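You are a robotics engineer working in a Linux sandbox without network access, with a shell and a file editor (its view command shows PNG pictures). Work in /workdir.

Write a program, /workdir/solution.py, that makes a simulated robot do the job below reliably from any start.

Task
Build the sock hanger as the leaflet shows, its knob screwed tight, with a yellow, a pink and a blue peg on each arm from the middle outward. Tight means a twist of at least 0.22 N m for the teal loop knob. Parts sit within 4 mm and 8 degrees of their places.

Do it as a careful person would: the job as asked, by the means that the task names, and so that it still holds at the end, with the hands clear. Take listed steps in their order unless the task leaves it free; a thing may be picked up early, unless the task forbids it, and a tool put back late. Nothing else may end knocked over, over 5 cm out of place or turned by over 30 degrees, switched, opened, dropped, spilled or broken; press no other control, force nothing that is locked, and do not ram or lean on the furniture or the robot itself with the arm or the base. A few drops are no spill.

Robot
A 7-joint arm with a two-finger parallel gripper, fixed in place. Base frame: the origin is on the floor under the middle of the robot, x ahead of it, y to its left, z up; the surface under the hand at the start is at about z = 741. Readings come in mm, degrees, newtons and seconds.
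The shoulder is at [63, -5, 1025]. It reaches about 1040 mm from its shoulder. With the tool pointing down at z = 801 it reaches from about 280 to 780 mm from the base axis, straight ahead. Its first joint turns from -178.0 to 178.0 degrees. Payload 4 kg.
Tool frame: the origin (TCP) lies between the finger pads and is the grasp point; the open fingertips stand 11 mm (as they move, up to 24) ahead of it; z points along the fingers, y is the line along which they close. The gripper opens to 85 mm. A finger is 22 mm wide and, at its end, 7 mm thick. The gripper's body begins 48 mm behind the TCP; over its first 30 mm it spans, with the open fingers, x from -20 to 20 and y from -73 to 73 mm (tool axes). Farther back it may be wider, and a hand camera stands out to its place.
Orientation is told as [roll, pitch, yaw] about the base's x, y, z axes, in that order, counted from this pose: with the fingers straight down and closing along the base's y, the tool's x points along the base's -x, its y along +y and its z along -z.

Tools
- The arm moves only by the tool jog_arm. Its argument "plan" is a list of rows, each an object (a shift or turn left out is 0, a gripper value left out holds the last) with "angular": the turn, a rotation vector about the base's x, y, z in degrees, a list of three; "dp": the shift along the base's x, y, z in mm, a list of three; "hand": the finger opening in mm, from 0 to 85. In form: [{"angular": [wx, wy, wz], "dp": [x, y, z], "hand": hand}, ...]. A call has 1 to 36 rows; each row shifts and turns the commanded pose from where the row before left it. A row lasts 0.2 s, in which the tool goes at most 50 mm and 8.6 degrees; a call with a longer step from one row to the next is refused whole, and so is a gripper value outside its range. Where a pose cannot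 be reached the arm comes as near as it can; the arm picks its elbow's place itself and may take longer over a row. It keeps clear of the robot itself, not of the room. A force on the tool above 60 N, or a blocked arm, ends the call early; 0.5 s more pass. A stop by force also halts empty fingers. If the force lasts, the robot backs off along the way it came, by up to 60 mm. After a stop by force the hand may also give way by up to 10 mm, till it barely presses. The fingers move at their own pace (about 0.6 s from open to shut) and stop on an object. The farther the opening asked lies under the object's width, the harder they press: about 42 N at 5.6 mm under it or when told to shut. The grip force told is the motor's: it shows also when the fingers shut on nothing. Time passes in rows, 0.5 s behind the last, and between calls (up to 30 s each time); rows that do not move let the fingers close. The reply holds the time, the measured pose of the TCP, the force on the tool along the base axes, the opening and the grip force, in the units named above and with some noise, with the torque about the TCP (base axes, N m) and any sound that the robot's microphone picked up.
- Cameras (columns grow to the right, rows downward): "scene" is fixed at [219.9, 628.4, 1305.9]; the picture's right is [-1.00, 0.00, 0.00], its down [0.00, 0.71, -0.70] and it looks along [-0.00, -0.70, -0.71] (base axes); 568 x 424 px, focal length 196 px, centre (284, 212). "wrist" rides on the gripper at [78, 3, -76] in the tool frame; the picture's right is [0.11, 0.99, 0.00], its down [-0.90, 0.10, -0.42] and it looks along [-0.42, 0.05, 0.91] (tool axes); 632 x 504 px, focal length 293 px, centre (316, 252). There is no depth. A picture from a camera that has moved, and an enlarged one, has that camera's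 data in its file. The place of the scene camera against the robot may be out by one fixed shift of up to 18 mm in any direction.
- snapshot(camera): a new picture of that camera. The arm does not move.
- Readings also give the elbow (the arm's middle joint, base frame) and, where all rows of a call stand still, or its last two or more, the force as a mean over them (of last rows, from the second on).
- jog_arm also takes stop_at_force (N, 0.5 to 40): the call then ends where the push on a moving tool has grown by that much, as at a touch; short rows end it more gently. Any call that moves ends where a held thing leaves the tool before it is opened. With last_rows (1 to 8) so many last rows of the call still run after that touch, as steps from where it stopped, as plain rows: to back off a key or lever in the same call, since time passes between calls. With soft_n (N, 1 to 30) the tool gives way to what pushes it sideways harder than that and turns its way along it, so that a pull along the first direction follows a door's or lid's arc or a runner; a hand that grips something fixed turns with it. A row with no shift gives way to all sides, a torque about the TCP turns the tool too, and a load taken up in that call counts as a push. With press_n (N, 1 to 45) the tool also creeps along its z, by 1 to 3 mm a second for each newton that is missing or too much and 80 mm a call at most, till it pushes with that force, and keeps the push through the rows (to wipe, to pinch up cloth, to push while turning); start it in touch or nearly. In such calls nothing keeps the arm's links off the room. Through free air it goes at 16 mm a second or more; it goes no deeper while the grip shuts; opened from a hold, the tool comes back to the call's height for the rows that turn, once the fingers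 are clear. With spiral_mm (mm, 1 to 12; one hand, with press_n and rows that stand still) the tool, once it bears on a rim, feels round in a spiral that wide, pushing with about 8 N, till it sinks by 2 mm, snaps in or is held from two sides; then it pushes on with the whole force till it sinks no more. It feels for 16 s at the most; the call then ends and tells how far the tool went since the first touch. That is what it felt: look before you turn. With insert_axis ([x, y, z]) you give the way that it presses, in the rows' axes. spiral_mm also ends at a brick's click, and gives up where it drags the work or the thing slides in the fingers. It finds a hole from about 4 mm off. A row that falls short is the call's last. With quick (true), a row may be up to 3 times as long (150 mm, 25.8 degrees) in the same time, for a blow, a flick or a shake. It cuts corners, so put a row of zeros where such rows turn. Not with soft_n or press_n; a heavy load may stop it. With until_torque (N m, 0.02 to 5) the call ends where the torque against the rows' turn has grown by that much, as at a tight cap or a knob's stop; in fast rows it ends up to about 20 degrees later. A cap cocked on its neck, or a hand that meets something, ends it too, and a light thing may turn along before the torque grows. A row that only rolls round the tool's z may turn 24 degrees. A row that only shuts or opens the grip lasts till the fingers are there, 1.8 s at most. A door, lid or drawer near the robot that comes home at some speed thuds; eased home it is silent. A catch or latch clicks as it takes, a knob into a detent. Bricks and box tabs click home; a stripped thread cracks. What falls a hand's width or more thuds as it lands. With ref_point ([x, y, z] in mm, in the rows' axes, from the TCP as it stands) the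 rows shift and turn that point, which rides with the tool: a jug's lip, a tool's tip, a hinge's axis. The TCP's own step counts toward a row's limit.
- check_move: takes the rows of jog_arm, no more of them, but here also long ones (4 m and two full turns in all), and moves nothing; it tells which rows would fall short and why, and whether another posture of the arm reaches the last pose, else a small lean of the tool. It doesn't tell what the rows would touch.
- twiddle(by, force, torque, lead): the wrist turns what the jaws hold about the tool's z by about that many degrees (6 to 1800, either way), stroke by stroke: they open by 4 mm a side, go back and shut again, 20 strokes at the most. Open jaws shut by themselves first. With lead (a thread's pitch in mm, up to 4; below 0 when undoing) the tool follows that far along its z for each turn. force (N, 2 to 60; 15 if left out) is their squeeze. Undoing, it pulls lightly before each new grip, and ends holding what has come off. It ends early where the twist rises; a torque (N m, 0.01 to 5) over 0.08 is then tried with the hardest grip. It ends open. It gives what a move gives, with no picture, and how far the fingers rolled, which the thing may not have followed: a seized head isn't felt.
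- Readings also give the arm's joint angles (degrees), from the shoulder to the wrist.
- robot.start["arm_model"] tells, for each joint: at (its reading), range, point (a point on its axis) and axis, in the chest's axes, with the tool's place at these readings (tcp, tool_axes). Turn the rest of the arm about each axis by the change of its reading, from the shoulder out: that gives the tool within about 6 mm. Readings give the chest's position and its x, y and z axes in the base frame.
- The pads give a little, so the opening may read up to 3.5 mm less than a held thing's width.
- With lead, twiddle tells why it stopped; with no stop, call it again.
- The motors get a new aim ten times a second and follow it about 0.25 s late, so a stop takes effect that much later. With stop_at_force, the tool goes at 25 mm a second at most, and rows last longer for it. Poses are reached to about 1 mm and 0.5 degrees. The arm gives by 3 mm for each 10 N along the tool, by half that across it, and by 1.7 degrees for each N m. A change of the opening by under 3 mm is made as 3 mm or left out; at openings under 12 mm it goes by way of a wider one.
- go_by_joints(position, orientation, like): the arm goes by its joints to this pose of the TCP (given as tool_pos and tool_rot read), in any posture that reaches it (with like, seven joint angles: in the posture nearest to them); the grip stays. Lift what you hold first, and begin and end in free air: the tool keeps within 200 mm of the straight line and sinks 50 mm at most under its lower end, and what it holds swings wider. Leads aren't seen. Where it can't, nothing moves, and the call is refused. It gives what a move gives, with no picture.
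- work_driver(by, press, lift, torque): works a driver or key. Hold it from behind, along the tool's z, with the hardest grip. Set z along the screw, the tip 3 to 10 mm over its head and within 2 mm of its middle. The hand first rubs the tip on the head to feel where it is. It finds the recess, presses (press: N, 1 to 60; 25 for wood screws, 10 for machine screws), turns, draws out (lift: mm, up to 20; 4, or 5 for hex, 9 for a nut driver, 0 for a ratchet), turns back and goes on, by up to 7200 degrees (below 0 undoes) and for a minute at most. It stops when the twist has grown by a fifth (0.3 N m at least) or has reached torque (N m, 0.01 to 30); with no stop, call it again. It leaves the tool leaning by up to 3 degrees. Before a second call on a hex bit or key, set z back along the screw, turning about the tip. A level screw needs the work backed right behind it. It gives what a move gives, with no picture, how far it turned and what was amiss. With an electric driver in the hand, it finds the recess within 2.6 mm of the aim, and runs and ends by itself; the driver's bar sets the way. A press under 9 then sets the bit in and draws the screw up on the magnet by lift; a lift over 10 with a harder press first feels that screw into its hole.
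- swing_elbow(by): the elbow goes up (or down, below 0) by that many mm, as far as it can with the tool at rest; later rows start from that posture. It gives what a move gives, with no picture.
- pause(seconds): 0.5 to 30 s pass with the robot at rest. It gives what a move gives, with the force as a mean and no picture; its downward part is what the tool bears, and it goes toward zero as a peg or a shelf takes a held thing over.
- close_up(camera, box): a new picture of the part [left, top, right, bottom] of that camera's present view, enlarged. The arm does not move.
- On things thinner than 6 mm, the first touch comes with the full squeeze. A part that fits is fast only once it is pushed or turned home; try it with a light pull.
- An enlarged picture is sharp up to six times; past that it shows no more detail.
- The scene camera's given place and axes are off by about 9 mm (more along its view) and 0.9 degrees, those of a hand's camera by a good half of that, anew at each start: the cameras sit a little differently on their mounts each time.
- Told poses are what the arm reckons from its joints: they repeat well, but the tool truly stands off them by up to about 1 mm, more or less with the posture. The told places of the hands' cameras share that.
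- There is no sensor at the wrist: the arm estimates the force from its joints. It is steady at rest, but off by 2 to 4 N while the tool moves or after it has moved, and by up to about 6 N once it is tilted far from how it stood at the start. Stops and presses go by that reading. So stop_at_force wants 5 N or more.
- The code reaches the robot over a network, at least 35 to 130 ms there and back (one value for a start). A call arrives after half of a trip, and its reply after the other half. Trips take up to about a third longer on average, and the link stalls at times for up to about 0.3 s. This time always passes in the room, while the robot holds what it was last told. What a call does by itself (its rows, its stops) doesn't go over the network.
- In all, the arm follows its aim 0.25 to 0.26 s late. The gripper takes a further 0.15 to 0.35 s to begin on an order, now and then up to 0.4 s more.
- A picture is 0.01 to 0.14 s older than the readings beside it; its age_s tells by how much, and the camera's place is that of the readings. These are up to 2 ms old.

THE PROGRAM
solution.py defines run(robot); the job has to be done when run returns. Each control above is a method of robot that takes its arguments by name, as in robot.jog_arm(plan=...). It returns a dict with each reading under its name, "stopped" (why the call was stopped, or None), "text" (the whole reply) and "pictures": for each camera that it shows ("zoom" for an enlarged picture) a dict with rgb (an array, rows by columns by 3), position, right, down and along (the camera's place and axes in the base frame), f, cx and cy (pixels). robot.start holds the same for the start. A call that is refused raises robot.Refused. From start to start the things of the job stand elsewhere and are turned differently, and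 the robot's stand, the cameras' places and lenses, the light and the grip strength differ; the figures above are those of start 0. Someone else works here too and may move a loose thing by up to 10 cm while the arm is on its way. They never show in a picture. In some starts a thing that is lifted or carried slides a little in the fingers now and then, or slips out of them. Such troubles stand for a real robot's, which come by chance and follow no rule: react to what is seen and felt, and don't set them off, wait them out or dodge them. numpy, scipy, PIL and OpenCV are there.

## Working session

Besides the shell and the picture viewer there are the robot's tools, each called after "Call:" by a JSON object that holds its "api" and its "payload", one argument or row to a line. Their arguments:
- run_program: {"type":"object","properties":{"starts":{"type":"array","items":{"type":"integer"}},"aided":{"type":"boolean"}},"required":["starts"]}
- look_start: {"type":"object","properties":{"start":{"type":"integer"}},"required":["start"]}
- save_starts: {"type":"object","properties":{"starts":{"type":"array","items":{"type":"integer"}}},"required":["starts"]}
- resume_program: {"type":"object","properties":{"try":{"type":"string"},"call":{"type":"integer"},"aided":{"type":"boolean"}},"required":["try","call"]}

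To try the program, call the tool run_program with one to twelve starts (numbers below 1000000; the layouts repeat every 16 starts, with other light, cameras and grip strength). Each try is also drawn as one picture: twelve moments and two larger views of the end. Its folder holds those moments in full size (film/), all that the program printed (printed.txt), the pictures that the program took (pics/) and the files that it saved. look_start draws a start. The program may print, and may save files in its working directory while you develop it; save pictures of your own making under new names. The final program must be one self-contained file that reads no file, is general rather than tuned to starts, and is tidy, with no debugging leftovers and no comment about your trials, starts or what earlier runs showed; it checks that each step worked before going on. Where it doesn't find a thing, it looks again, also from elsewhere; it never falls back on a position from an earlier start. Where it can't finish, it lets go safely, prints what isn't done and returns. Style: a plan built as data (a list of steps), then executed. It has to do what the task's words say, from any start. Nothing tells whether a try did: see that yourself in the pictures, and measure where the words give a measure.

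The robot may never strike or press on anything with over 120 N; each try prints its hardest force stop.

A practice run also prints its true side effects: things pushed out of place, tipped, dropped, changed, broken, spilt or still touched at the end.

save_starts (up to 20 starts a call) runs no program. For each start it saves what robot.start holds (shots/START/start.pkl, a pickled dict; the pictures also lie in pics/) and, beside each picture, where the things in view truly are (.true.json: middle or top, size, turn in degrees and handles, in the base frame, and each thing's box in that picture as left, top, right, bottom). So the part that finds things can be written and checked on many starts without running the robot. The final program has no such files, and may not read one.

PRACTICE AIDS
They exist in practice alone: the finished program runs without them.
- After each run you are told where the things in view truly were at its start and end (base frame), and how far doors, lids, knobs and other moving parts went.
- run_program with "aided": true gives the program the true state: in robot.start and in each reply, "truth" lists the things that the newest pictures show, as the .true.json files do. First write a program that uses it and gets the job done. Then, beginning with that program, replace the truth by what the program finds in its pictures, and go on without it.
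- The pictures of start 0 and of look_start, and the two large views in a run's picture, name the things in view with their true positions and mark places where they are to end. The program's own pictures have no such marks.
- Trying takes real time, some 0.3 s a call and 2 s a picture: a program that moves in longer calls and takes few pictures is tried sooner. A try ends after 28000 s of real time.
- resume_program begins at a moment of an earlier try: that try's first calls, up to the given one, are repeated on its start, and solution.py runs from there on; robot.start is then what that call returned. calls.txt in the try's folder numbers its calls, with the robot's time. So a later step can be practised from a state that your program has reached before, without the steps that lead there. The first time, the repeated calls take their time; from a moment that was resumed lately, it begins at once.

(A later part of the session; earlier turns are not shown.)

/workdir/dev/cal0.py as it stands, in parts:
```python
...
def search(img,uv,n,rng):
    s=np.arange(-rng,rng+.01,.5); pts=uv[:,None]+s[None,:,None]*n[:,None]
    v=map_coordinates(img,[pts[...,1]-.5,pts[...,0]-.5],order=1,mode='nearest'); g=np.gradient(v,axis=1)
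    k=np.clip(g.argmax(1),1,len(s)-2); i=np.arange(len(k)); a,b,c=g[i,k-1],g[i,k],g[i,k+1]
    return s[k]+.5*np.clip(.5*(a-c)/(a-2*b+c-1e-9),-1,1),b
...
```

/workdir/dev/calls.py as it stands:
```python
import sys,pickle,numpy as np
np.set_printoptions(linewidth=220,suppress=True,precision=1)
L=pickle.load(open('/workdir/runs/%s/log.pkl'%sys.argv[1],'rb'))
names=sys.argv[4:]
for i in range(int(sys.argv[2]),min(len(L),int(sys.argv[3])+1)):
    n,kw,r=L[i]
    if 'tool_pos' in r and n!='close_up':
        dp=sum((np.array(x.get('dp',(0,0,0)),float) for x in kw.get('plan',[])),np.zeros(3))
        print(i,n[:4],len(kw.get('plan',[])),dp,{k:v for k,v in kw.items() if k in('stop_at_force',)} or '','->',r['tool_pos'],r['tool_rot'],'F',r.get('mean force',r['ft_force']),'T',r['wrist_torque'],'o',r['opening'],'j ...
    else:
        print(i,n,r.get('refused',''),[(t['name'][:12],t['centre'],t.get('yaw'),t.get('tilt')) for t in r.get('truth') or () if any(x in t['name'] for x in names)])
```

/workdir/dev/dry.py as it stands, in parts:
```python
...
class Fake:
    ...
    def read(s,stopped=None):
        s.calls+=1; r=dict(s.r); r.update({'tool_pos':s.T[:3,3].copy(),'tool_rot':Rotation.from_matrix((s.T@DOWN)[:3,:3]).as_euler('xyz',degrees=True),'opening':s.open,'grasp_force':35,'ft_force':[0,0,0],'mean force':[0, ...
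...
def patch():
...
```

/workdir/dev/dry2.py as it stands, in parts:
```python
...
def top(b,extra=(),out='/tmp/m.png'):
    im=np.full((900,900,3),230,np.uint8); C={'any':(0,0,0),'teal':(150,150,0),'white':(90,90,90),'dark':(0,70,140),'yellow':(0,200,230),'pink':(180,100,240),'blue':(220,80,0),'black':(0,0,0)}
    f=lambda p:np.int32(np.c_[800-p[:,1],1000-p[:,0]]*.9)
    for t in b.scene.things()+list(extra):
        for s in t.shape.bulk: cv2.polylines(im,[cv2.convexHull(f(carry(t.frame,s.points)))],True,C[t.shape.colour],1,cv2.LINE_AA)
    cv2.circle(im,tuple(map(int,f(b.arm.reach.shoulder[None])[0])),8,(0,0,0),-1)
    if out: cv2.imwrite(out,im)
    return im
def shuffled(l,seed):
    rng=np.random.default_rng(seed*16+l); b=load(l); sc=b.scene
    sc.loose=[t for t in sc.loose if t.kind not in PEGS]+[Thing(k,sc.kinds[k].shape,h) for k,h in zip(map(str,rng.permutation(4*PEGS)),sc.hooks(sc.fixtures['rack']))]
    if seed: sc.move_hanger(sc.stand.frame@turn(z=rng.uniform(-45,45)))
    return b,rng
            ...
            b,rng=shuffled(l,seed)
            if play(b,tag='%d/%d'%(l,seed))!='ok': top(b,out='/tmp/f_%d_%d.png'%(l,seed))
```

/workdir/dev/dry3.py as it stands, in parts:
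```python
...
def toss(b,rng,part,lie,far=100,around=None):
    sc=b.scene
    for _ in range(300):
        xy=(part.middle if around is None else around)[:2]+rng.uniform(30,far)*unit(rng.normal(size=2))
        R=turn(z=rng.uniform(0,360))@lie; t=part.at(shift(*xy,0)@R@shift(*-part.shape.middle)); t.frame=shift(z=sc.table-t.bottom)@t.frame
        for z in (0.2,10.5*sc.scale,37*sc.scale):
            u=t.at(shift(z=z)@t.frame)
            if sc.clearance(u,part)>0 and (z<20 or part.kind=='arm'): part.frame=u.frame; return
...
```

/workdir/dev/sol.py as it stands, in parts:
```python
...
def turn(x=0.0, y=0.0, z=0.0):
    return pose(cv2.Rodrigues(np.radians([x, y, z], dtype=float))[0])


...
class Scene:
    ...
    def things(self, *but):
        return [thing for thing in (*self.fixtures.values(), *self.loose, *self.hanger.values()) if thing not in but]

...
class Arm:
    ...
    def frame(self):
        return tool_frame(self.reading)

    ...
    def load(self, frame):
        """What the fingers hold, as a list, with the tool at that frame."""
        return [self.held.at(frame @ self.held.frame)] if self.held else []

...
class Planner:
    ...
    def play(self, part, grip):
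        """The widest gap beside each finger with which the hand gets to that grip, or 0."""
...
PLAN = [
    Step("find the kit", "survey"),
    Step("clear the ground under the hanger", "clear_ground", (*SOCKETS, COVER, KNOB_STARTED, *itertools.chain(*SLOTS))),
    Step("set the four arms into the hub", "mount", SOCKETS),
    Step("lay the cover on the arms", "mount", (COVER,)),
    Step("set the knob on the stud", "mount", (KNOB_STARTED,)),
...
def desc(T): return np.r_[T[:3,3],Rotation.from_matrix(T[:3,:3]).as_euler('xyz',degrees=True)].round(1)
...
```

```bash
cd /workdir/dev && cat > t68.py <<'EOF'
# the last arm is dropped between the tray and the hub
from dry3 import *
patch(); half=int(sys.argv[1]); n=int(sys.argv[2])
import io,contextlib
for l in range(half,16,2):
    b,rng=shuffled(l,0); sc=b.scene
    with contextlib.redirect_stdout(io.StringIO()): play(b,PLAN[1:3])
    name=list(sc.hanger)[-1]; keep=dict(sc.hanger); loose=list(sc.loose); frames=[(t,t.frame.copy()) for t in sc.things()]; T=b.arm.robot.T.copy()
    for seed in range(n):
        rng=np.random.default_rng(100*l+seed); sc.hanger=dict(keep); sc.loose=list(loose); b.left_sites=[]; b.arm.reach.missed=[]; b.arm.held=None; b.arm.robot.T=T.copy(); b.arm.robot.open=85; b.arm.reading=b.arm.robot.read()
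        for t,f in frames: t.frame=f.copy()
        p=sc.hanger.pop(name); a=rng.uniform(0,1)**2; mid=(1-a)*sc.fixtures['tray'].middle+a*p.middle; sc.loose.append(p); k=seed%4
        toss(b,rng,p,[turn(x=90),turn(x=-90),turn(x=180),turn(y=9)][k],60,mid); tag='%d/%d'%(l,seed)
        if len(sys.argv)<4 or tag in sys.argv:
            p0=desc(p.frame).round().astype(int)
            if play(b,PLAN[2:3],tag='%s %s'%(tag,p0))!='ok': top(b,out='/tmp/f_%d_%d.png'%(l,seed))
EOF
(timeout 570 python3 t68.py 0 4 >/tmp/a.txt 2>&1 & timeout 570 python3 t68.py 1 4 >/tmp/b.txt 2>&1; wait); cat /tmp/a.txt /tmp/b.txt | grep -v "Warn\|def desc" | sed -E 's/ +/ /g; s/!Trying again to [^,]*, as/!/g' | cut -c1-200 | tee /tmp/base68.txt
```

```text
0/0 [568 437 790 90 0 -67] ok 1s short 0 a(5.8,p10,s0.0)
0/1 [595 288 763 -90 0 112] ok 1s short 0 a(5.0,p10,s0.0)
0/2 [ 607 465 789 -180 0 -144] ok 19s short 0 a(0.6,p10,s0.0) DOWN[599 296 752 180 0 167] a(2.0,p10,s0.0) DOWN[ 537 495 763 -90 0 -103] a(2.8,p10,s0.0)
0/3 [526 413 801 0 9 34] ok 0s short 0 a(1.0,p10,s0.9)
2/0 [ 594 511 754 90 0 -154] ok 3s short 0 a(1.8,p10,s0.0) DOWN[ 642 674 785 40 0 -164] a(1.5,p10,s0.0)
2/1 [ 549 247 790 -90 0 -114] ok 1s short 0 a(2.8,p10,s0.0)
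2/2 [ 573 506 763 -180 0 108] ok 9s short 0 a(1.6,p10,s0.3) DOWN[575 643 764 -90 0 -94] a(2.8,p10,s0.0)
2/3 [621 345 800 0 9 114] ok 1s short 0 a(4.8,p10,s0.0)
4/0 [714 493 799 90 0 120] ok 2s short 0 a(6.2,p10,s0.1) DOWN[675 569 797 55 0 175] a(1.5,p10,s0.0)
4/1 [585 416 799 -90 0 -32] ok 3s short 0 a(2.5,p10,s0.0) DOWN[523 530 795 -40 0 -25] a(0.0,p10,s0.3)
4/2 [526 600 798 180 0 -48] ok 14s short 0 a(1.6,p10,s0.7) DOWN[486 154 763 90 0 25] a(2.3,p10,s0.0) DOWN[ 678 636 795 40 0 -165] a(1.4,p10,s0.0)
4/3 [ 631 627 810 0 9 -139] ok 0s short 0 a(0.3,p10,s0.0)
6/0 [368 578 753 90 0 -91] ok 1s short 0 a(2.4,p7,s0.6)
6/1 [317 301 743 -90 0 -44] ok 3s short 0 a(4.3,p10,s0.0) DOWN[294 567 771 -25 0 13] a(0.0,p10,s0.0)
6/2 [286 532 778 180 0 3] ok 5s short 0 a(1.6,p10,s0.8) DOWN[668 356 743 90 0 163] a(2.4,p10,s0.0)
6/3 [303 493 790 0 9 2] ok 0s short 0 a(0.0,p10,s0.0)
8/0 [516 594 800 90 0 -28] ok 2s short 0 a(1.3,p10,s0.0) DOWN[451 506 798 55 0 12] a(0.0,p10,s0.0)
8/1 [539 618 800 -90 0 -22] ok 7s short 0 a(1.3,p10,s0.0) DOWN[ 690 171 762 -90 0 -158] a(2.8,p10,s0.0)
8/2 [544 354 799 180 0 -67] ok 28s short 0 a(3.9,p2.5,s0.0) DOWN[672 120 761 180 0 172] a(1.6,p10,s0.0) DOWN[ 710 231 762 -90 0 -158] a(2.8,p10,s0.0)
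8/3 [ 596 498 812 0 9 -119] ok 5s short 0 a(5.1,p7,s0.0) DOWN[469 647 796 -40 0 -8] a(1.1,p10,s0.5)
10/0 [ 707 493 788 90 0 -170] ok 4s short 0 a(2.3,p10,s0.0) DOWN[ 620 480 786 55 0 -164] a(0.8,p10,s0.0)
10/1 [544 406 788 -90 0 27] ok 2s short 0 a(1.6,p10,s0.0) DOWN[486 581 784 -40 0 -4] a(0.1,p10,s0.0)
10/2 [589 493 787 180 0 -57] ok 16s short 0 a(1.1,p10,s0.0) DOWN[511 408 761 180 0 56] a(1.6,p10,s0.0) DOWN[558 527 762 -90 0 -94] a(2.8,p10,s0.0)
10/3 [549 563 773 0 9 -89] ok 0s short 0 a(0.0,p10,s0.0)
12/0 [712 297 794 90 0 117] ok 5s short 0 a(4.3,p10,s0.0) DOWN[564 49 758 90 0 -27] a(5.8,p7,s0.0)
12/1 [ 757 337 794 -90 0 -171] ok 3s short 0 a(1.6,p10,s0.0) DOWN[566 484 793 -55 0 -17] a(0.3,p10,s0.0)
12/2 [644 495 793 180 0 -48] ok 13s short 0 a(1.3,p10,s0.0) DOWN[641 415 768 180 0 -87] a(1.6,p10,s0.6) DOWN[651 343 769 90 0 93] a(5.8,p10,s0.1)
12/3 [ 728 472 805 0 9 -167] ok 2s short 0 a(0.1,p10,s0.0) DOWN[575 371 783 0 0 -17] a(0.3,p10,s0.0)
14/0 [533 468 789 90 0 95] ok 1s short 0 a(5.8,p10,s0.0)
14/1 [ 567 546 789 -90 0 -156] ok 10s short 0 a(1.6,p10,s0.0) DOWN[409 642 786 -55 0 -4] a(3.3,p10,s0.0)
14/2 [453 493 788 180 0 44] ok 22s short 0 a(0.6,p10,s0.0) DOWN[729 167 752 180 0 146] a(2.4,p10,s0.2) DOWN[639 154 753 -90 0 176] a(5.8,p10,s0.5)
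14/3 [ 524 666 799 0 9 -121] ok 4s short 0 a(0.1,p10,s0.0) DOWN[ 547 584 776 0 0 -164] a(3.1,p10,s0.0)
1/0 [550 292 760 90 0 -9] ok 1s short 0 a(2.8,p10,s0.0)
1/1 [622 159 760 -90 0 106] ok 3s short 0 a(1.8,p10,s0.0) DOWN[470 507 791 -25 0 -3] a(0.0,p10,s0.0)
1/2 [505 521 797 180 0 -2] ok 7s short 0 a(1.6,p10,s0.0) DOWN[ 603 313 760 90 0 -153] a(2.8,p10,s0.0)
1/3 [552 472 809 0 9 -51] ok 0s short 0 a(0.0,p10,s0.0)
3/0 [529 451 770 90 0 -89] ok 4s short 0 a(1.6,p10,s0.0) DOWN[443 440 789 25 0 35] a(3.0,p10,s0.0)
3/1 [461 526 796 -90 0 -42] ok 4s short 0 a(2.1,p10,s0.0) DOWN[403 573 789 -25 0 15] a(3.0,p10,s0.0)
3/2 [520 298 758 180 0 69] ok 25s short 0 a(4.8,p10,s0.0) DOWN[ 471 603 769 -180 0 -75] a(1.6,p10,s0.2) DOWN[526 346 760 90 0 15] a(5.8,p10,s0.0)
3/3 [456 602 780 0 9 -66] ok 0s short 0 a(3.0,p10,s0.0)
5/0 [633 479 799 90 0 168] ok 1s short 0 a(2.6,p10,s0.0)
5/1 [549 313 799 -90 0 -50] ok 4s short 0 a(1.3,p10,s0.0) DOWN[464 453 796 -55 0 -6] a(0.0,p10,s0.0)
5/2 [625 462 798 180 0 179] ok 10s short 0 a(1.6,p10,s0.0) DOWN[493 398 772 -90 0 54] a(2.1,p10,s0.0) DOWN[478 571 794 -40 0 -6] a(0.1,p10,s0.0)
5/3 [492 500 810 0 9 -36] ok 0s short 0 a(0.0,p10,s0.0)
7/0 [420 517 788 90 0 -32] ok 1s short 0 a(5.8,p10,s0.0)
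7/1 [477 283 788 -90 0 -27] ok 1s short 0 a(2.8,p10,s0.0)
7/2 [ 540 454 787 180 0 -162] ok 9s short 0 a(1.3,p10,s0.0) DOWN[ 663 277 752 -90 0 -142] a(2.8,p10,s0.0)
7/3 [ 535 490 799 0 9 -170] ok 0s short 0 a(3.0,p10,s0.0)
9/0 [584 577 781 90 0 -85] ok 3s short 0 a(1.3,p10,s0.0) DOWN[609 453 779 55 0 164] a(0.1,p10,s0.0)
9/1 [657 258 755 -90 0 111] ok 3s short 0 a(2.8,p10,s0.0) DOWN[477 521 773 -25 0 -36] a(0.0,p10,s0.0)
9/2 [568 468 780 180 0 51] ok 5s short 0 a(1.6,p10,s0.0) DOWN[ 552 504 754 -90 0 -106] a(2.8,p10,s0.0)
9/3 [464 525 792 0 9 -23] ok 0s short 0 a(0.0,p10,s0.0)
11/0 [591 544 791 90 0 76] ok 3s short 0 a(2.4,p10,s0.0) DOWN[468 603 787 40 0 31] a(0.1,p10,s0.1)
11/1 [526 305 791 -90 0 172] ok 3s short 0 a(5.9,p10,s0.0) DOWN[458 647 789 -55 0 -9] a(1.4,p10,s0.5)
11/2 [576 475 790 180 0 159] ok 15s short 0 a(0.6,p10,s0.0) DOWN[ 677 244 752 -180 0 -169] a(1.6,p10,s0.0) DOWN[403 239 753 -90 0 -19] a(5.8,p10,s0.2)
11/3 [475 648 803 0 9 -55] ok 0s short 0 a(0.3,p10,s0.4)
13/0 [ 705 297 797 90 0 -173] ok 5s short 0 a(20.4,p3.5,s0.2) DOWN[ 587 699 793 40 0 -153] a(1.1,p10,s0.0)
13/1 [451 554 797 -90 0 44] ok 3s short 0 a(1.1,p10,s0.0) DOWN[462 539 795 -55 0 7] a(0.0,p10,s0.0)
13/2 [ 604 621 796 -180 0 -94] ok 6s short 0 a(1.3,p10,s0.0) DOWN[435 413 762 90 0 7] a(2.1,p10,s0.2) DOWN[468 521 790 25 0 27] a(0.0,p10,s0.2)
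13/3 [ 599 484 772 0 9 -151] ok 1s short 0 a(1.1,p10,s0.2)
15/0 [630 530 789 90 0 93] ok 3s short 0 a(2.4,p10,s0.0) DOWN[484 506 782 25 0 17] a(0.1,p10,s0.0)
15/1 [469 604 789 -90 0 -10] ok 4s short 0 a(2.1,p10,s0.0) DOWN[486 551 787 -55 0 -23] a(0.3,p10,s0.0)
15/2 [524 453 761 180 0 5] ok 121s short 0 CARRY[ 0 0 -20] a(3.3,p10,s0.0) DOWN[ 500 419 751 -180 0 -93] a(1.6,p10,s0.4) DOWN[564 516 762 90 0 87] a(6.0,p10,s0.6) DOWN[484 507 785 40 0 17] a(0.1,p10,s
15/3 [587 446 763 0 9 -32] ok 5s short 0 CARRY[ 0 0 20] a(0.1,p10,s0.0) CARRY[ 0 0 -20]
```

```bash
cd /workdir && cat > dev/t69.py <<'EOF'
import re,glob,numpy as np
for f in sorted(glob.glob('/workdir/runs/0[12]*/out.txt')):
    L=open(f).read().split('\n'); kind=None
    for i,l in enumerate(L):
        m=re.match(r'\[(\d+)\] take (\w+)',l)
        if m: kind=m[2]; tk=l
        m=re.match(r'\[(\d+)\] set down \[(.*?)\]',l)
        if m and kind=='arm':
            v=np.array(m[2].split(),float)
            if abs(v[3])>10:
                print(f.split('/')[-2],m[1],v.round(), tk.split('grip')[1][:40])
                for k in L[i+1:i+40]:
                    if re.search('held|stock arm|Trying|take arm',k): print('      ',' '.join(k.split())[:90])
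                    if 'take' in k: break
EOF
python3 dev/t69.py
```

```text
020_start1 168 [ 620.  482.  794.   40.    0. -163.]  [105.   23.1  -7.2 -57.    0.  180. ] 1
       [172] Trying again to set the four arms into the hub, as the arm was stopped: stopped in r
       [175] Trying again to set the four arms into the hub, as the arm was stopped: stopped in r
       [178] Trying again to set the four arms into the hub, as the arm was stopped: stopped in r
       [181] Trying again to set the four arms into the hub, as the arm was stopped: stopped in r
       [184] Trying again to set the four arms into the hub, as the arm was stopped: stopped in r
020_start1 172 [ 620.  482.  794.   40.    0. -163.]  [105.   23.1  -7.2 -57.    0.  180. ] 1
       [175] Trying again to set the four arms into the hub, as the arm was stopped: stopped in r
       [178] Trying again to set the four arms into the hub, as the arm was stopped: stopped in r
       [181] Trying again to set the four arms into the hub, as the arm was stopped: stopped in r
       [184] Trying again to set the four arms into the hub, as the arm was stopped: stopped in r
020_start1 175 [ 620.  482.  794.   40.    0. -163.]  [105.   23.1  -7.2 -57.    0.  180. ] 1
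       [178] Trying again to set the four arms into the hub, as the arm was stopped: stopped in r
       [181] Trying again to set the four arms into the hub, as the arm was stopped: stopped in r
       [184] Trying again to set the four arms into the hub, as the arm was stopped: stopped in r
020_start1 178 [ 620.  482.  794.   40.    0. -163.]  [105.   23.1  -7.2 -57.    0.  180. ] 1
       [181] Trying again to set the four arms into the hub, as the arm was stopped: stopped in r
       [184] Trying again to set the four arms into the hub, as the arm was stopped: stopped in r
020_start1 181 [ 620.  482.  794.   40.    0. -163.]  [105.   23.1  -7.2 -57.    0.  180. ] 1
       [184] Trying again to set the four arms into the hub, as the arm was stopped: stopped in r
020_start1 184 [ 620.  482.  794.   40.    0. -163.]  [105.   23.1  -7.2 -57.    0.  180. ] 1
020_start1 187 [ 620.  482.  794.   40.    0. -163.]  [105.   23.1  -7.2 -57.    0.  180. ] 1
020_start6 191 [525. 334. 742. 180.   0. 163.]  [ 30.7  -0.  -16.2   0.  -20.  180. ] 2
       [195] held [ 1. -0.5 0.4 0.4 0.3 -0.3] 1.00 24.80
       [206] take arm [525.1 333.7 741.3 178.7 -0.1 163.3] grip [ 0. -7.4 -29. -0. -35. -90. ] 13
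020_start6 217 [366. 408. 753. -90.   0.  73.]  [  0.   -7.4 -29.   -0.  -35.  -90. ] 1
       [225] held [ 0.5 -0.8 -0.2 -1. -0.2 0.1] 0.96 13.20
       [239] take arm [367.5 407.9 752.3 -88.3 0.2 73.9] grip [102.3 -19.8 5.6 -90. 0. -12. ] 11.
021_start15 189 [566. 654. 761. 180.   0. -94.]  [ 69.3  -0.  -15.8   0.   20.  180. ] 2
       [193] held [-0.3 0.1 -0.1 -0. -0. -0.2] 0.99 25.70
       [204] take arm [ 565.7 654.2 760.1 -179.8 -0. -93.1] grip [ 0. 17.4 -22.3 0. 66. -90. ] 13
021_start15 219 [446. 228. 752.  90.   0.  -4.]  [  0.   17.4 -22.3   0.   66.  -90. ] 1
       [223] held [-0.1 -0.1 -0.1 -0. -0.2 0.1] 0.99 13.70
       [237] take arm [447.2 228.2 751.8 90.1 -0. -3.9] grip [ 52.5 20. 5.8 -90. 0. 145. ] 11.58 
024_start43 218 [ 584.  165.  752. -180.    0.   71.]  [ 35.   -0.  -13.2  -0.    0.    0. ] 2
       [222] held [ 0.6 0.3 -0.5 0. -0.5 0.2] 0.99 26.00
       [233] take arm [583.7 166. 752.4 179.7 0.2 70.6] grip [ 0. -9.2 -27.7 -0. -45. -90. ] 13.9
024_start43 245 [544. 631. 763. -90.   0. -79.]  [  0.   -9.2 -27.7  -0.  -45.  -90. ] 1
       [249] held [ 0.3 -0.1 0.1 -0.2 0.1 0.2] 0.83 14.00
       [260] take arm [542.8 631.3 763.9 -89.9 0.6 -78.9] grip [ 39.4 -29.3 5.9 -90. 0. 20. ] 11.
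024_start43 271 [468. 580. 786. -40.   0.  11.]  [ 39.4 -29.3   5.9 -90.    0.   20. ] 1
       [275] held [-0.2 0.5 -0.2 0.6 0.4 -0.1] 1.00 12.00
       [286] stock arm [469.6 571.4 777.4 -0. 0.2 14.6] 1.00
       [286] take arm [469.6 571.4 777.6 -0. 0.2 14.6] grip [ 42.4 0. 22.3 180. -12. -0. ] 25.98 
026_start45 203 [475. 204. 762. -90.   0.   7.]  [ -0.  -17.4 -22.3   0.   66.   90. ] 1
       [207] held [-0.1 -0.1 0.6 -0.2 0.3 -0.1] 0.97 13.20
       [218] take arm [476.1 204. 762.2 -93. -0.5 6.9] grip [102.3 -19.8 5.6 -90. 0. -12. ] 11.11
026_start45 288 [458. 578. 793. -40.  -0.   7.]  [ 60.  -18.    5.6  90.    0.  180. ] 1
       [295] held [-1. 0.1 0.2 -0.2 0.3 0.1] 0.93 11.20
       [306] stock arm [457.7 575.1 784.6 -0.2 -0. 6.4] 0.92
       [306] take arm [457.7 575.1 784.9 -0.2 -0. 6.4] grip [ 11.4 0. 26.9 180. 12. 180. ] 24.46 
026_start46 184 [ 549.  582.  786.   55.   -0. -164.]  [ 34.7  19.8   5.6 -90.    0.  168. ] 1
       [188] held [-0.5 2. -0. 0.8 -0.2 -1.3] 1.00 11.30
       [199] stock arm [ 552.1 574.5 775.7 -0.4 0.2 -165. ] 1.00
       [199] take arm [ 552.1 574.5 776.3 -0.4 0.2 -165. ] grip [ 16.6 0. 26.9 180. 12. 0. ] 24.4
026_start50 183 [457. 392. 755.  90.   0.  26.]  [  0.   17.  -24.5   0.   55.  -90. ] 1
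       [187] held [-0.1 -1.9 0.8 4.3 -0. 0.4] 0.96 13.20
       [198] take arm [457.7 393.6 754.7 89.7 -0.1 24.9] grip [ 47.7 19.8 5.5 -90. 0. 168. ] 11.0
026_start50 210 [ 641.  673.  786.   40.   -0. -164.]  [ 47.7  19.8   5.5 -90.    0.  168. ] 1
       [214] held [ 0.5 -2. -0.3 0.3 0.1 1.1] 1.00 11.20
       [225] stock arm [ 641.2 670. 777.3 0.9 0.1 -163.4] 1.00
       [225] take arm [ 641.2 670. 777.5 0.9 0.1 -163.4] grip [ 52.2 0. 22.7 180. -35. 180. ] 24.
028_start46 273 [ 549.  583.  785.   40.    0. -164.]  [  35.    27.     5.5  -90.     0.  -18
       [277] held [-0.2 -1. 0.1 0.2 -0.1 0.7] 0.97 11.30
       [288] stock arm [ 550.4 577.7 775.5 -0.4 -0. -164.9] 1.00
       [288] take arm [ 550.4 577.7 776.1 -0.4 -0. -164.9] grip [ 16.6 0. 26.9 180. 12. 0. ] 24.4
028_start56 178 [ 604.  163.  763.   90.    0. -158.]  [ -0.    7.4 -36.    0.  -35.   90. ] 1
       [186] held [-0.1 -0.1 0. -0.2 0.1 -0. ] 1.00 14.00
       [197] take arm [464.1 705.5 797.8 -7.9 14.6 -36.5] grip [ 100.7 -14.1 18.7 -145.4 -16.7 -1
029_start58 209 [ 620.  480.  786.   55.   -0. -164.]  [ 69.4  26.6  17.9 113.7   8.3 -18.3] 2
       [214] held [ 0.2 2.1 1.6 12.6 1.5 -0.5] 0.58 11.60
       [225] take arm [ 618.8 484.1 775.3 0. 0.1 -161.7] grip [ 45. 0. 20.6 180. 0. 180. ] 24.20 
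029_start70 129 [651. 329. 743.  90.   0. 133.]  [  60.    18.     5.6  -90.     0.  -18
       [132] held [ 0.2 -1. -0.1 -0.2 -0.2 0.4] 0.98 11.20
       [145] take arm [650.9 329.3 742.8 91.4 -0.1 131.9] grip [ 32. 18. 5.6 -90. 0. -180. ] 11.2
029_start71 272 [594. 133. 752. -90.   0.  98.]  [105.  -18.    5.7  90.    0.  180. ] 1
       [275] held [ 1.5 29.6 1. 0.8 0. -14.2] 0.85 11.70
       [296] stock arm [591. 149.6 750.8 -90.2 -0.2 102.7] 0.91
       [296] take arm [591. 149.6 751.6 -90.2 -0.2 102.7] grip [102.3 -19.8 5.7 -90. 0. -12. ] 11
029_start71 358 [346. 508. 784. -40.   0.   8.]  [102.3 -19.8   5.7 -90.    0.  -12. ] 1
       [361] held [ 0.9 7.9 4.6 0.6 2.1 -6.8] 0.46 11.70
       [382] stock arm [347.5 540.8 785.8 179.6 0.2 -2.6] 0.99
       [382] take arm [347.5 540.8 786.6 179.6 0.2 -2.6] grip [ 35. -0. -13.8 0. 0. 180. ] 24.91 
029_start71 394 [378. 576. 761. 180.   0. -52.]  [ 35.   -0.  -13.8   0.    0.  180. ] 2
       [398] held [-0. 0.3 0.2 0.1 -0. -0.3] 1.00 25.00
       [409] take arm [377.7 575.1 760.1 179.5 -0. -52.4] grip [ 0. 15.7 -26.2 -0. -45. 90. ] 13.
029_start71 420 [611. 256. 752.  90.   0.  68.]  [  0.   15.7 -26.2  -0.  -45.   90. ] 1
       [428] held [ 0.3 0.2 0.2 0.2 -0.1 0.4] 0.77 13.70
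       [439] take arm [610.3 255.9 752.2 90.5 0.2 67.3] grip [ 105. 18. 5.7 -90. 0. -180. ] 11.31
029_start73 206 [714. 156. 744.  90.   0.  14.]  [  0.   17.4 -22.3   0.   66.  -90. ] 1
       [210] held [-0.3 -0.1 3.7 1.4 -0.1 -0.2] 0.99 13.50
       [224] take arm [715. 153.4 743.9 90.1 0.1 13.1] grip [ -0. 16.7 -14.3 180. 78. 90. ] 13.56
029_start73 236 [452. 441. 779.  55.   0.   4.]  [ -0.   16.7 -14.3 180.   78.   90. ] 1
       [240] held [-0.2 -1.5 -0. 3.3 -0.3 0.3] 0.99 13.50
       [251] stock arm [451.5 447.4 767.3 -0.3 0. 3.3] 0.90
       [251] take arm [451.5 447.4 767.6 -0.3 0. 3.3] grip [ 14. 0. 25.1 180. 0. 180. ] 25.22 0.0
```

```bash
cd /workdir && f() { awk -F'[][]' -v a=$2 -v b=$3 '$2>=a && $2<=b' runs/029_start$1/out.txt | grep -v "righted\|track\|entered\|SAVED\|tint\|by joints" | sed -E 's/ +/ /g' | cut -c1-150; }; echo == 69; f 69 20 50 | grep "stock\|take"; f 69 130 160 | grep -v hanger; echo == 72; f 72 150 200 | grep -v hanger; echo == 78;  grep "hanger\|wring\|twists" runs/029_start78/out.txt | sed -E 's/ +/ /g' | awk -F'[][]' '$2<400 {n=split($4,a," "); if (n<6 || a[6]>0.8 || a[6]<-0.8) print}'; echo == 58; f 58 165 215 | grep -v hanger
```

```text
== 69
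[49] stock arm [454.9 491. 785.6 -0.2 0.3 -6.2] 1.00
[49] stock arm [457.3 558.9 785.9 -0.4 0.3 -17.7] 0.99
[49] stock arm [ 541.6 428.6 782.2 -0.3 13.2 -149. ] 0.99
[49] stock cover [673.2 541.5 766.3 0.9 -0.4 0.8] 0.98
[49] stock knob [637.9 416.3 774.4 50.8 89.3 105.2] 0.98
[49] take arm [454.9 491. 785.6 -0.2 0.3 -6.2] grip [ 14. 0. 25.1 180. 0. 180. ] 24.80 0.00 10
[131] held [ 0.2 -0. -0.1 0.1 -0. -0. ] 1.00 24.90 
[131] down 1 [ 0.5 0.5 1. 0.1 -0.3 0.2] [-0.03 1.13 -0.34]
[134] sighting arm 1 [ 1.1 0.6 -0.2 -0.1 2. 0. ] 1.00
[134] Trying again to set the four arms into the hub, as one arm is missing.
[141] sighting arm 4 [-0.1 -0. 0.1 0.1 0.3 -0.2] 0.00
== 72
[160] take arm [460. 554.6 787. 3.1 0.2 -29.2] grip [ 14. 0. 25. 180. 0. 180.] 25.91 0.00 10
[166] seen [-0. -0.4 -1.4 -3.3 -0. -0. ] 0.99
[170] creep stop (np.float64(9.220895181202287), np.float64(0.9791069418373683)) [-0.65 0.39 5.48] [ 0.65 2.13 12.41] [-1.4, -0.5, 2.5]
[171] Trying again to set the four arms into the hub, as the fingers met something on their way to the arm.
[181] stock arm [458.4 596.4 785.4 -0.3 0.1 -36.3] 1.00
[181] take arm [458.4 596.4 786. -0.3 0.1 -36.3] grip [ 65. -2.5 20.3 170. 0. 180. ] 27.56 2.08 10
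[187] seen [ 0.4 0.2 -0.6 0.3 0. -0. ] 0.98
[192] shut 27.20 [-0.8 0.5 -0.6 0.1 -0.3 -0.1] [-0.3 -0.45 0.4 ]
[193] set down [456.7 569. 786.6 0. 0. -8.4]
[197] held [-0. 0. -0.2 -0.2 -0.1 -0. ] 0.91 27.20 
== 78
[316] wring 7 0.06 0.16 32.00 22.20
[326] wring 7 -0.10 0.30 31.70 23.00
[337] wring 7 -0.05 0.23 31.70 23.10
[348] wring 7 -0.11 0.05 31.70 22.50
[353] wring 2 -0.05 0.39 31.70 22.70
[357] wring 1 -0.07 0.37 31.70 22.60
[362] hanger [-0.3 -0.8 -0. -0. 0. -1.4] 0.89
[381] wring 6 0.00 0.43 6.30 20.80
[383] wring 0 -0.10 0.41 5.90 22.20
[384] twists by loop [0.53 0.46] 22.20
[391] hanger sought [ -1.5 0.4 -0. 0. 0. -10. ] 0.93
== 58
[169] held [0.1 0. 0. 0.1 0. 0. ] 0.99 24.00 
[169] down 1 [0.5 0.4 0.9 0. 0.2 0. ] [-0.81 -0.14 1.62]
[172] sighting arm 3 [ 0.5 -0. 0. -0.1 2.2 -0.4] 1.00
[172] take arm [557.6 622.1 773. -9.4 13.1 143.9] grip [ 65. 2.6 20.4 170. 0. 0. ] 25.74 2.08 7
[177] seen [-0.9 1.6 -1.3 9.5 0.3 -0. ] 0.94
[182] shut 0.00 [ -0.6 -4.1 -15.4 -1.4 0.3 0.3] [-0.68 -0.11 1.96]
[184] Trying again to set the four arms into the hub, as the fingers did not get the arm.
[191] sighting arm 4 [ 0.7 1.3 0.5 0.4 0.3 -1.7] 0.00
[198] stock arm [564.3 628.3 770.4 16.4 11.8 143. ] 0.99
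[198] take arm [564.3 628.3 771.2 16.4 11.8 143. ] grip [ 69.4 26.6 17.9 113.7 8.3 -18.3] 20.19 5.78 10
[203] seen [-1.3 0.2 -0.4 -0.2 0. -0. ] 0.99
[208] shut 12.00 [-0.6 0.8 -0.3 -0.3 -0.1 -0. ] [ 0.71 0.3 -0.72]
[209] set down [ 620.2 480.2 785.5 54.9 -0. -164.4]
[214] held [ 0.2 2.1 1.6 12.6 1.5 -0.5] 0.58 11.60 
```

```bash
cd /workdir && cat > dev/t70.py <<'EOF'
import re,glob,numpy as np,pickle
out=[]
for f in sorted(glob.glob('/workdir/runs/02[4-9]*/out.txt')):
    L=open(f).read().split('\n'); rot=[]
    for i,l in enumerate(L):
        if 'twists' in l:
            for k in L[i+1:i+6]:
                m=re.search(r'hanger( sought)? \[(.*?)\] ([\d.]+)',k)
                if m and float(m[3])>.6: rot.append(float(m[2].split()[5])); break
    if rot: out.append((round(sum(rot),1),f.split('/')[-2]))
print(sorted(out)[:14],len(out))
EOF
python3 dev/t70.py; python3 dev/calls.py 029_start78 372 385 | sed -E 's/ +/ /g' | cut -c1-150
```

```text
[(-20.3, '028_start52'), (-11.4, '029_start78'), (-9.8, '028_start63'), (-6.5, '026_start46'), (-5.9, '028_start64'), (-4.5, '024_start35'), (-4.4, '026_start49'), (-3.4, '024_start42'), (-3.4, '026_start52'), (-3.0, '024_start34'), (-2.8, '026_start44'), (-2.7, '028_start62'), (-2.6, '026_start45'), (-2.6, '026_start54')] 46
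372 jog_ 5 [ -0.5 0.2 -14.1] {'stop_at_force': 7.0} -> [488.3, 358.7, 981.8] [0.1, 0.3, -114.1] F [-0.13, -0.77, 3.07] T [0.1, 0.04, -0.03] o 25.1 j [
373 jog_ 5 [ 0.3 0.1 -14.2] {'stop_at_force': 7.0} -> [488.4, 358.5, 966.8] [0.0, -0.2, -114.1] F [0.21, -0.14, 0.51] T [0.0, 0.14, 0.08] o 25.1 j [ 3
374 jog_ 3 [ 0.2 0.3 -3.2] {'stop_at_force': 7.0} -> [488.7, 359.3, 963.7] [0.1, 0.2, -113.6] F [-0.58, -1.56, 1.16] T [-0.01, -0.03, 0.0] o 25.1 j [ 
375 jog_ 3 [0. 0. 0.] -> [488.7, 359.3, 963.8] [0.1, 0.2, -113.5] F [-0.61, 0.1, 1.09] T [-0.18, 0.1, 0.05] o 5.3 j [ 35 38 -10 68 6 74 22] 
376 jog_ 3 [0. 0. 0.] -> [488.7, 359.4, 963.8] [-0.1, 0.2, -116.0] F [0.1, 0.35, 0.22] T [0.0, 0.08, 0.33] o 5.6 j [ 35 38 -10 68 6 74 20] 
377 jog_ 3 [0. 0. 0.] -> [488.8, 359.4, 963.8] [-0.1, 0.2, -119.0] F [0.84, -0.69, 1.7] T [0.12, 0.19, 0.37] o 6.3 j [35 38 -9 68 6 74 17] 
378 jog_ 3 [0. 0. 0.] -> [488.9, 359.5, 963.8] [-0.2, 0.2, -122.0] F [-1.42, -3.03, 3.1] T [0.37, -0.15, 0.3] o 7.3 j [36 38 -8 68 5 74 15] 
379 jog_ 3 [0. 0. 0.] -> [489.1, 359.5, 963.8] [-0.2, 0.1, -124.8] F [-2.49, -1.87, 1.93] T [0.27, -0.27, 0.36] o 7.6 j [36 38 -8 68 4 74 12] 
380 jog_ 3 [0. 0. 0.] -> [488.0, 359.0, 963.7] [-0.4, 0.1, -128.3] F [-0.86, -0.46, 1.15] T [-0.02, 0.03, 0.09] o 5.6 j [36 38 -7 68 4 74 9] 
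381 jog_ 3 [0. 0. 0.] -> [488.1, 359.0, 963.7] [-0.5, 0.0, -131.0] F [-1.11, -0.68, -0.07] T [0.29, 0.2, 0.43] o 6.3 j [36 38 -6 68 4 74 7] 
382 jog_ 3 [0. 0. 0.] -> [488.7, 358.7, 963.9] [0.0, 0.1, -131.9] F [-1.23, -0.31, -0.05] T [0.1, -0.24, -0.1] o 15.8 j [37 38 -6 68 4 74 6] 
383 jog_ 3 [0. 0. 0.] -> [488.2, 359.5, 963.9] [-0.3, 0.1, -131.2] F [-1.34, 0.58, -0.27] T [0.15, 0.0, 0.41] o 5.9 j [37 38 -6 68 4 74 6] 
384 jog_ 3 [0. 0. 0.] -> [489.0, 359.0, 963.9] [-0.2, 0.1, -131.7] F [-0.75, -0.42, 0.05] T [0.12, 0.12, -0.05] o 15.8 j [36 38 -6 68 4 74 6] 
385 jog_ 6 [ 0.1 -0.2 55. ] -> [489.0, 359.0, 1018.7] [-0.3, 0.1, -131.7] F [-0.63, 0.08, 0.43] T [-0.29, 0.12, -0.16] o 15.8 j [37 36 -6 61 3 83 6] 
```

```bash
cd /workdir && cat > dev/t71.py <<'EOF'
import re,glob,numpy as np,pickle,sys
for d in sys.argv[1:]:
    L=pickle.load(open('/workdir/runs/%s/log.pkl'%d,'rb')); print('==',d)
    for l in open('/workdir/runs/%s/out.txt'%d):
        w=l.split()
        if len(w)>1 and w[1]=='wring':
            i=int(w[0][1:-1]); j=i
            while L[j][1]['plan'][0].get('hand')!=0: j-=1
            free=L[j-1][2]['wrist_torque'][2]
            print(' free %.2f'%free,' '.join('%.2f'%(L[k][2]['wrist_torque'][2]-free) for k in range(j,i+1)),'| after %.2f'%(L[i+1][2]['wrist_torque'][2]-free),'o',w[5],'F',w[6])
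EOF
python3 dev/t71.py 028_start52 028_start63 026_start46 028_start64 029_start78 029_start56 029_start65 029_start69 029_start58 029_start71 029_start72
```

```text
== 028_start52
 free 0.03 0.00 0.27 0.20 0.15 0.30 0.37 0.34 0.12 0.12 | after -0.02 o 32.30 F 20.20
 free 0.09 0.01 0.02 0.07 0.20 -0.02 -0.06 -0.12 -0.01 -0.09 | after -0.14 o 32.80 F 19.70
 free -0.01 -0.02 0.10 0.17 0.16 0.07 0.05 0.00 0.17 0.15 | after 0.23 o 32.80 F 19.60
 free 0.17 0.01 0.00 -0.06 0.12 0.02 0.05 -0.05 0.02 -0.12 | after -0.20 o 32.80 F 19.80
 free 0.12 -0.01 0.13 0.12 -0.11 -0.04 0.05 0.19 0.15 0.15 | after -0.01 o 33.30 F 20.00
 free 0.16 -0.10 0.13 0.06 0.11 0.11 -0.02 0.13 -0.08 0.06 | after -0.01 o 32.80 F 19.60
 free -0.05 -0.02 0.17 0.20 0.30 0.17 0.15 0.09 0.13 0.17 | after 0.07 o 32.30 F 20.10
 free 0.21 0.03 0.03 0.02 0.04 0.03 0.00 -0.08 0.02 -0.03 | after -0.36 o 32.30 F 19.60
 free -0.04 0.01 0.17 0.38 0.34 0.30 0.25 0.32 0.27 0.45 | after 0.18 o 32.80 F 19.60
 free 0.05 0.00 0.26 0.12 0.21 0.15 0.06 0.05 0.24 0.16 | after 0.02 o 30.70 F 19.90
 free 0.13 -0.01 0.05 -0.02 -0.10 -0.03 -0.18 -0.20 -0.27 -0.17 | after -0.10 o 0.00 F 20.10
 free 0.01 -0.03 0.06 0.08 0.00 0.05 -0.01 -0.02 -0.02 -0.04 | after -0.05 o 0.00 F 10.00
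 free 0.32 -0.06 0.35 0.26 0.18 0.13 0.15 | after -0.34 o 8.30 F 18.80
 free -0.02 0.42 | after 0.07 o 8.30 F 19.60
== 028_start63
 free -0.01 -0.03 0.07 0.08 0.15 0.18 0.13 0.00 -0.06 0.01 | after -0.01 o 32.80 F 31.30
 free -0.08 0.01 0.10 0.01 0.07 0.14 0.08 0.05 0.13 0.19 | after 0.05 o 33.20 F 32.20
 free -0.09 -0.02 0.07 0.16 0.07 0.15 0.11 0.14 0.19 0.13 | after 0.06 o 32.80 F 32.30
 free -0.05 0.01 -0.02 0.07 0.11 0.06 0.15 0.13 0.21 0.19 | after 0.06 o 33.20 F 31.60
 free -0.09 -0.05 0.08 0.23 0.12 0.10 0.14 0.14 0.16 0.13 | after 0.02 o 32.80 F 31.90
 free -0.05 0.02 0.00 0.02 0.13 0.09 0.16 0.12 0.15 0.17 | after 0.12 o 33.20 F 31.50
 free 0.02 -0.03 0.05 0.03 -0.06 -0.08 -0.07 -0.01 0.05 0.00 | after -0.06 o 32.50 F 31.60
 free -0.08 0.00 0.03 0.09 0.20 0.22 0.04 0.07 0.07 0.06 | after 0.01 o 32.50 F 32.20
 free 0.00 0.03 0.08 0.12 0.04 0.16 0.13 0.11 0.14 0.07 | after -0.01 o 32.80 F 32.50
 free -0.08 -0.02 0.17 0.08 0.07 0.12 0.12 0.16 0.19 0.19 | after 0.03 o 32.80 F 30.90
 free -0.09 0.01 0.16 0.14 0.23 0.26 0.37 0.39 | after 0.10 o 32.80 F 31.50
 free -0.05 -0.02 0.21 0.20 0.16 0.14 0.29 0.29 0.37 0.44 | after 0.03 o 32.80 F 31.30
 free -0.09 -0.07 0.54 | after 0.06 o 6.00 F 30.70
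 free -0.03 0.42 | after -0.02 o 6.00 F 30.30
== 026_start46
 free -0.06 0.01 0.24 0.27 0.28 0.29 0.21 0.23 0.27 0.36 | after 0.03 o 31.90 F 30.80
 free 0.01 0.02 0.23 0.30 0.25 0.24 0.24 0.31 0.28 0.09 | after -0.01 o 31.60 F 30.70
 free 0.04 0.03 0.44 | after 0.02 o 31.60 F 31.40
 free 0.08 -0.02 0.43 | after -0.06 o 31.60 F 30.80
 free 0.14 -0.03 0.37 0.37 0.39 | after -0.15 o 31.60 F 30.10
 free -0.09 0.03 0.20 0.31 0.62 | after 0.07 o 31.60 F 31.00
 free -0.01 -0.01 0.43 | after -0.01 o 31.30 F 30.20
 free -0.05 0.03 0.48 | after 0.10 o 31.30 F 31.30
 free 0.07 -0.05 0.24 0.20 0.14 0.07 0.13 0.37 0.28 0.28 | after -0.09 o 31.60 F 31.10
 free -0.07 0.01 0.31 0.30 0.17 0.19 0.15 0.31 0.42 | after -0.05 o 31.60 F 30.90
 free 0.08 -0.10 0.06 0.06 0.16 0.11 0.37 0.26 0.24 0.14 | after -0.21 o 31.60 F 30.50
 free 0.04 -0.02 0.25 0.12 0.12 0.06 0.37 0.34 0.37 0.27 | after -0.05 o 31.60 F 31.10
 free -0.15 0.04 0.40 | after 0.12 o 31.90 F 30.80
 free -0.03 -0.02 0.22 0.25 0.09 0.15 0.31 0.60 | after 0.05 o 31.60 F 30.70
 free -0.01 0.04 0.25 0.22 0.22 0.28 0.52 | after 0.04 o 31.60 F 30.60
 free -0.07 0.04 0.20 0.12 0.17 0.26 0.54 | after 0.06 o 31.60 F 30.80
== 028_start64
 free 0.12 -0.03 0.14 -0.01 -0.14 0.04 0.07 -0.27 -0.05 -0.09 | after -0.21 o 32.80 F 43.00
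 free 0.06 -0.03 0.21 0.29 0.26 0.25 0.18 0.27 0.26 0.28 | after -0.16 o 32.80 F 43.70
 free 0.16 -0.10 0.25 -0.06 0.20 0.18 0.24 0.30 0.22 0.42 | after -0.13 o 32.50 F 44.30
== 029_start78
 free 0.06 -0.11 0.15 -0.06 -0.02 -0.19 -0.08 -0.28 0.02 0.10 | after -0.15 o 32.00 F 22.20
 free -0.10 0.11 0.27 0.21 0.19 0.15 0.23 0.34 0.40 | after 0.11 o 31.70 F 23.00
 free -0.05 0.03 0.24 0.26 0.27 0.24 0.11 0.29 0.21 0.28 | after 0.06 o 31.70 F 23.10
 free -0.11 -0.08 0.35 0.33 0.37 0.30 0.04 0.30 0.10 0.16 | after 0.01 o 31.70 F 22.50
 free -0.05 0.15 0.27 0.44 | after 0.15 o 31.70 F 22.70
 free -0.07 0.00 0.44 | after -0.05 o 31.70 F 22.60
 free 0.00 0.05 0.33 0.37 0.30 0.36 0.09 0.43 | after -0.10 o 6.30 F 20.80
 free -0.10 0.51 | after 0.05 o 5.90 F 22.20
== 029_start56
 free -0.15 0.03 0.17 0.15 0.19 0.28 0.23 0.36 0.50 | after 0.00 o 33.20 F 39.20
 free -0.15 -0.02 0.51 | after 0.01 o 33.50 F 39.70
== 029_start65
 free -0.01 0.02 0.16 0.24 0.31 0.24 0.38 0.19 0.11 0.27 | after 0.09 o 33.50 F 39.80
 free 0.00 -0.03 0.24 0.21 0.25 0.18 0.22 0.20 0.24 0.12 | after 0.05 o 33.50 F 40.00
 free 0.13 0.03 0.12 0.04 -0.02 -0.01 0.05 0.03 0.00 0.05 | after -0.11 o 33.50 F 39.90
 free 0.07 -0.03 0.16 0.13 0.18 0.03 0.21 0.46 | after 0.02 o 33.20 F 40.60
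 free 0.01 -0.07 0.50 | after 0.03 o 33.50 F 40.10
== 029_start69
 free 0.00 0.02 0.17 0.07 0.06 0.12 0.06 0.13 0.05 0.18 | after -0.13 o 32.50 F 38.30
 free -0.08 0.04 0.30 0.55 | after 0.11 o 31.60 F 39.00
== 029_start58
 free 0.10 -0.09 0.21 0.04 -0.07 0.11 0.18 0.14 0.30 0.44 | after 0.08 o 31.60 F 43.30
 free -0.02 -0.04 0.33 0.47 | after 0.15 o 30.80 F 43.80
 free 0.14 -0.04 0.33 0.25 0.23 0.29 0.28 0.46 | after 0.05 o 30.80 F 43.80
== 029_start71
 free 0.02 -0.03 -0.19 0.30 0.29 0.19 0.06 0.27 0.21 0.27 | after -0.06 o 32.00 F 23.00
 free -0.10 -0.03 0.36 0.49 | after 0.15 o 32.40 F 22.90
 free -0.04 0.02 0.43 | after 0.11 o 32.40 F 23.80
 free 0.00 0.01 0.40 | after 0.08 o 5.50 F 22.30
 free 0.08 0.28 0.25 0.27 0.33 0.35 0.46 | after 0.02 o 7.40 F 22.00
== 029_start72
 free 0.06 -0.02 0.05 0.11 0.12 0.06 0.15 0.27 0.28 0.21 | after -0.14 o 33.70 F 30.40
 free 0.04 0.02 0.14 0.16 0.09 0.34 0.37 0.38 0.42 | after -0.04 o 33.20 F 30.50
```

```bash
cd /workdir && grep -n "SAVED tighten" -A28 runs/028_start52/out.txt | sed -E 's/ +/ /g' | cut -c1-150; python3 - <<'EOF'
import pickle
L=pickle.load(open('/workdir/runs/028_start52/log.pkl','rb'))
on=False
for i,(n,kw,r) in enumerate(L):
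    if n=='twiddle': on=i; print(i,n,r['tool_pos'],r['tool_rot'],r['stopped'], r['text'][:300])
    if on and i<on+150 and n=='jog_arm' and 'hand' in kw['plan'][0]: print(i,r['tool_pos'],r['tool_rot'],r['opening'],r.get('mean force'))
EOF
```

```text
127:[265] SAVED tighten
128-[269] hanger [-0.2 -0.1 -0. -0. -0. 0.1] 0.94
129-[270] seen [-0.2 -1. -0. -0. -0. 0.5] 0.97
130-[287] wring 7 0.03 0.15 32.30 20.20
131-[298] wring 7 0.09 0.00 32.80 19.70
132-[309] wring 7 -0.01 0.14 32.80 19.60
133-[320] wring 7 0.17 0.05 32.80 19.80
134-[331] wring 7 0.12 0.27 33.30 20.00
135-[342] wring 7 0.16 0.22 32.80 19.60
136-[353] wring 7 -0.05 0.12 32.30 20.10
137-[364] wring 7 0.21 0.18 32.30 19.60
138-[375] wring 7 -0.04 0.41 32.80 19.60
139-[386] wring 7 0.05 0.21 30.70 19.90
140-[397] wring 7 0.13 -0.04 0.00 20.10
141-[408] wring 7 0.01 -0.03 0.00 10.00
142-[409] twists [ 0.14 0.05 -0.08 0.08 0.16 0.07 0.1 0.33 0.27 0.14 -0.07 0.01] 10.00
143-[413] hanger [-1.9 -1.2 0. 0. -0. -1.4] 0.10
144-[417] hanger sought [-18.4 -0.3 -0. 0. 0. -20.1] 0.82
145-[424] hanger [-0.2 -0.2 -0. -0. -0. 0.1] 0.87
146-[425] seen [-1. 0.5 0.8 0. 0. 5.1] 0.85
147-[435] wring 5 0.32 0.47 8.30 18.80
148-[437] wring 0 -0.02 0.40 8.30 19.60
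149-[438] twists by loop [0.49 0.35] 19.60
150-[441] hanger [-0.1 -0.1 -0. -0. -0. -0.2] 0.82
151-[445] sighting arm 1 [ 0.3 0.1 0. -0.2 0.1 0.2] 0.99
152-[445] sighting arm 2 [-0.3 -0.8 -0.3 0.2 -0. 1. ] 0.96
153-[445] sighting arm 3 [-1.1 -0.1 0.3 0.5 0.1 -2.1] 1.00
154-[445] sighting arm 4 [-0.4 0.7 0.2 -0. 0.2 0.1] 1.00
155-[445] sighting cover [ 0.2 -0.4 1. -1.8 0.4 29.2] 0.93
275 twiddle [627.7, 325.7, 962.2] [-0.5, -0.5, 84.3] None time: 521.1
tool_pos: [627.7, 325.7, 962.2]
tool_rot: [-0.5, -0.5, 84.3]
ft_force: [0.3, -0.2, -0.5]
mean force: [0.39, -0.07, -0.6]
wrist_torque: [0.1, 0.09, -0.03]
opening: 48.8
grasp_force: 0.0
joint angles: [35.2, 53.2, 18.6, 38.6, -15.0, 88.9, -119.4]
elbow: [338.9, 190.1, 1275.0]
chest positio
276 twiddle [627.8, 325.8, 959.9] [-0.4, -0.4, 84.4] None time: 584.5
tool_pos: [627.8, 325.8, 959.9]
tool_rot: [-0.4, -0.4, 84.4]
ft_force: [-0.3, -0.6, -0.1]
mean force: [-0.37, -0.6, -0.04]
wrist_torque: [0.1, -0.12, 0.09]
opening: 48.8
grasp_force: 0.1
joint angles: [34.9, 53.4, 17.6, 38.4, -14.2, 89.0, -119.7]
elbow: [341.1, 190.0, 1274.0]
chest posit
277 twiddle [627.9, 325.7, 959.4] [-0.7, 1.1, -139.0] the twist at the wrist rose to the torque asked for time: 638.1
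tool_pos: [627.9, 325.7, 959.4]
tool_rot: [-0.7, 1.1, -139.0]
ft_force: [0.8, 0.0, -0.7]
mean force: [0.85, -0.02, -0.66]
wrist_torque: [-0.24, -0.04, -0.01]
opening: 48.8
grasp_force: 0.0
joint angles: [27.1, 53.2, -7.3, 38.7, 4.9, 87.4, 9.4]
elbow: [361.9, 148.1, 1277.8]
chest position
279 [627.8, 325.8, 959.7] [-0.1, 0.2, -95.6] 32.8 [0.85, 0.24, -1.2]
288 [627.9, 325.8, 959.8] [-0.2, -0.1, -119.7] 42.9 [-0.03, 0.18, -0.34]
290 [627.7, 325.8, 959.1] [0.0, 0.3, -95.8] 32.3 [-0.49, 0.42, 0.51]
299 [627.7, 325.5, 958.9] [0.0, 0.2, -119.9] 42.9 [0.75, 0.06, -0.22]
301 [627.7, 325.6, 959.2] [-0.2, -0.1, -95.7] 32.8 [-0.6, 0.42, 0.55]
310 [628.0, 325.9, 959.6] [0.1, -0.2, -119.6] 43.2 [0.54, 0.32, 0.09]
312 [627.9, 326.2, 959.2] [0.1, -0.2, -95.9] 33.3 [-0.73, -0.46, -0.29]
321 [628.3, 325.6, 959.5] [0.0, -0.1, -119.9] 42.9 [0.51, 0.85, 0.18]
323 [627.6, 325.5, 959.5] [0.0, 0.0, -95.7] 32.8 [0.21, 0.12, 0.3]
332 [627.8, 325.8, 959.5] [-0.1, 0.1, -119.7] 43.2 [0.08, 0.14, 1.11]
334 [627.3, 325.6, 960.2] [0.0, 0.2, -95.8] 32.8 [0.58, -0.33, 1.37]
343 [628.7, 325.5, 960.3] [0.1, 0.3, -119.7] 42.9 [0.72, 0.17, -0.23]
345 [627.4, 325.6, 958.6] [0.1, -0.1, -95.8] 32.8 [1.55, 0.06, 0.28]
354 [628.4, 325.1, 959.1] [0.0, -0.2, -119.6] 42.9 [0.64, -0.21, 0.02]
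356 [627.1, 325.9, 959.0] [0.2, -0.2, -96.0] 32.3 [0.96, 0.27, 0.15]
365 [628.1, 324.8, 959.1] [0.2, -0.2, -119.6] 42.4 [1.18, -0.06, -0.82]
367 [626.9, 327.1, 958.9] [0.1, 0.2, -96.1] 32.8 [0.61, -0.71, 0.14]
376 [628.7, 324.5, 958.9] [0.1, 0.3, -119.8] 42.9 [1.06, -0.53, -0.11]
378 [625.2, 328.2, 959.4] [-0.3, 0.2, -95.8] 32.3 [0.87, 0.06, -0.8]
387 [629.1, 324.9, 959.5] [-0.2, 0.0, -119.9] 40.8 [0.38, -0.27, -0.52]
389 [623.6, 332.3, 960.3] [-0.1, 0.3, -95.8] 24.8 [-0.14, 3.03, -0.27]
398 [623.1, 337.8, 960.8] [-0.6, 0.5, -119.2] 9.6 [-0.43, 2.25, -0.82]
400 [626.0, 326.4, 961.3] [0.1, 0.3, -96.0] 0.0 [-0.99, 6.26, 3.3]
409 [627.4, 331.6, 960.3] [-0.3, 0.6, -119.5] 9.6 [1.32, 4.44, -1.86]
412 [626.9, 325.8, 1028.0] [0.0, -0.1, -120.0] 84.8 [-0.06, 0.61, -1.79]
422 [481.1, 428.1, 1065.7] [8.6, 41.8, 152.3] 25.6 [0.39, -0.98, 0.78]
```

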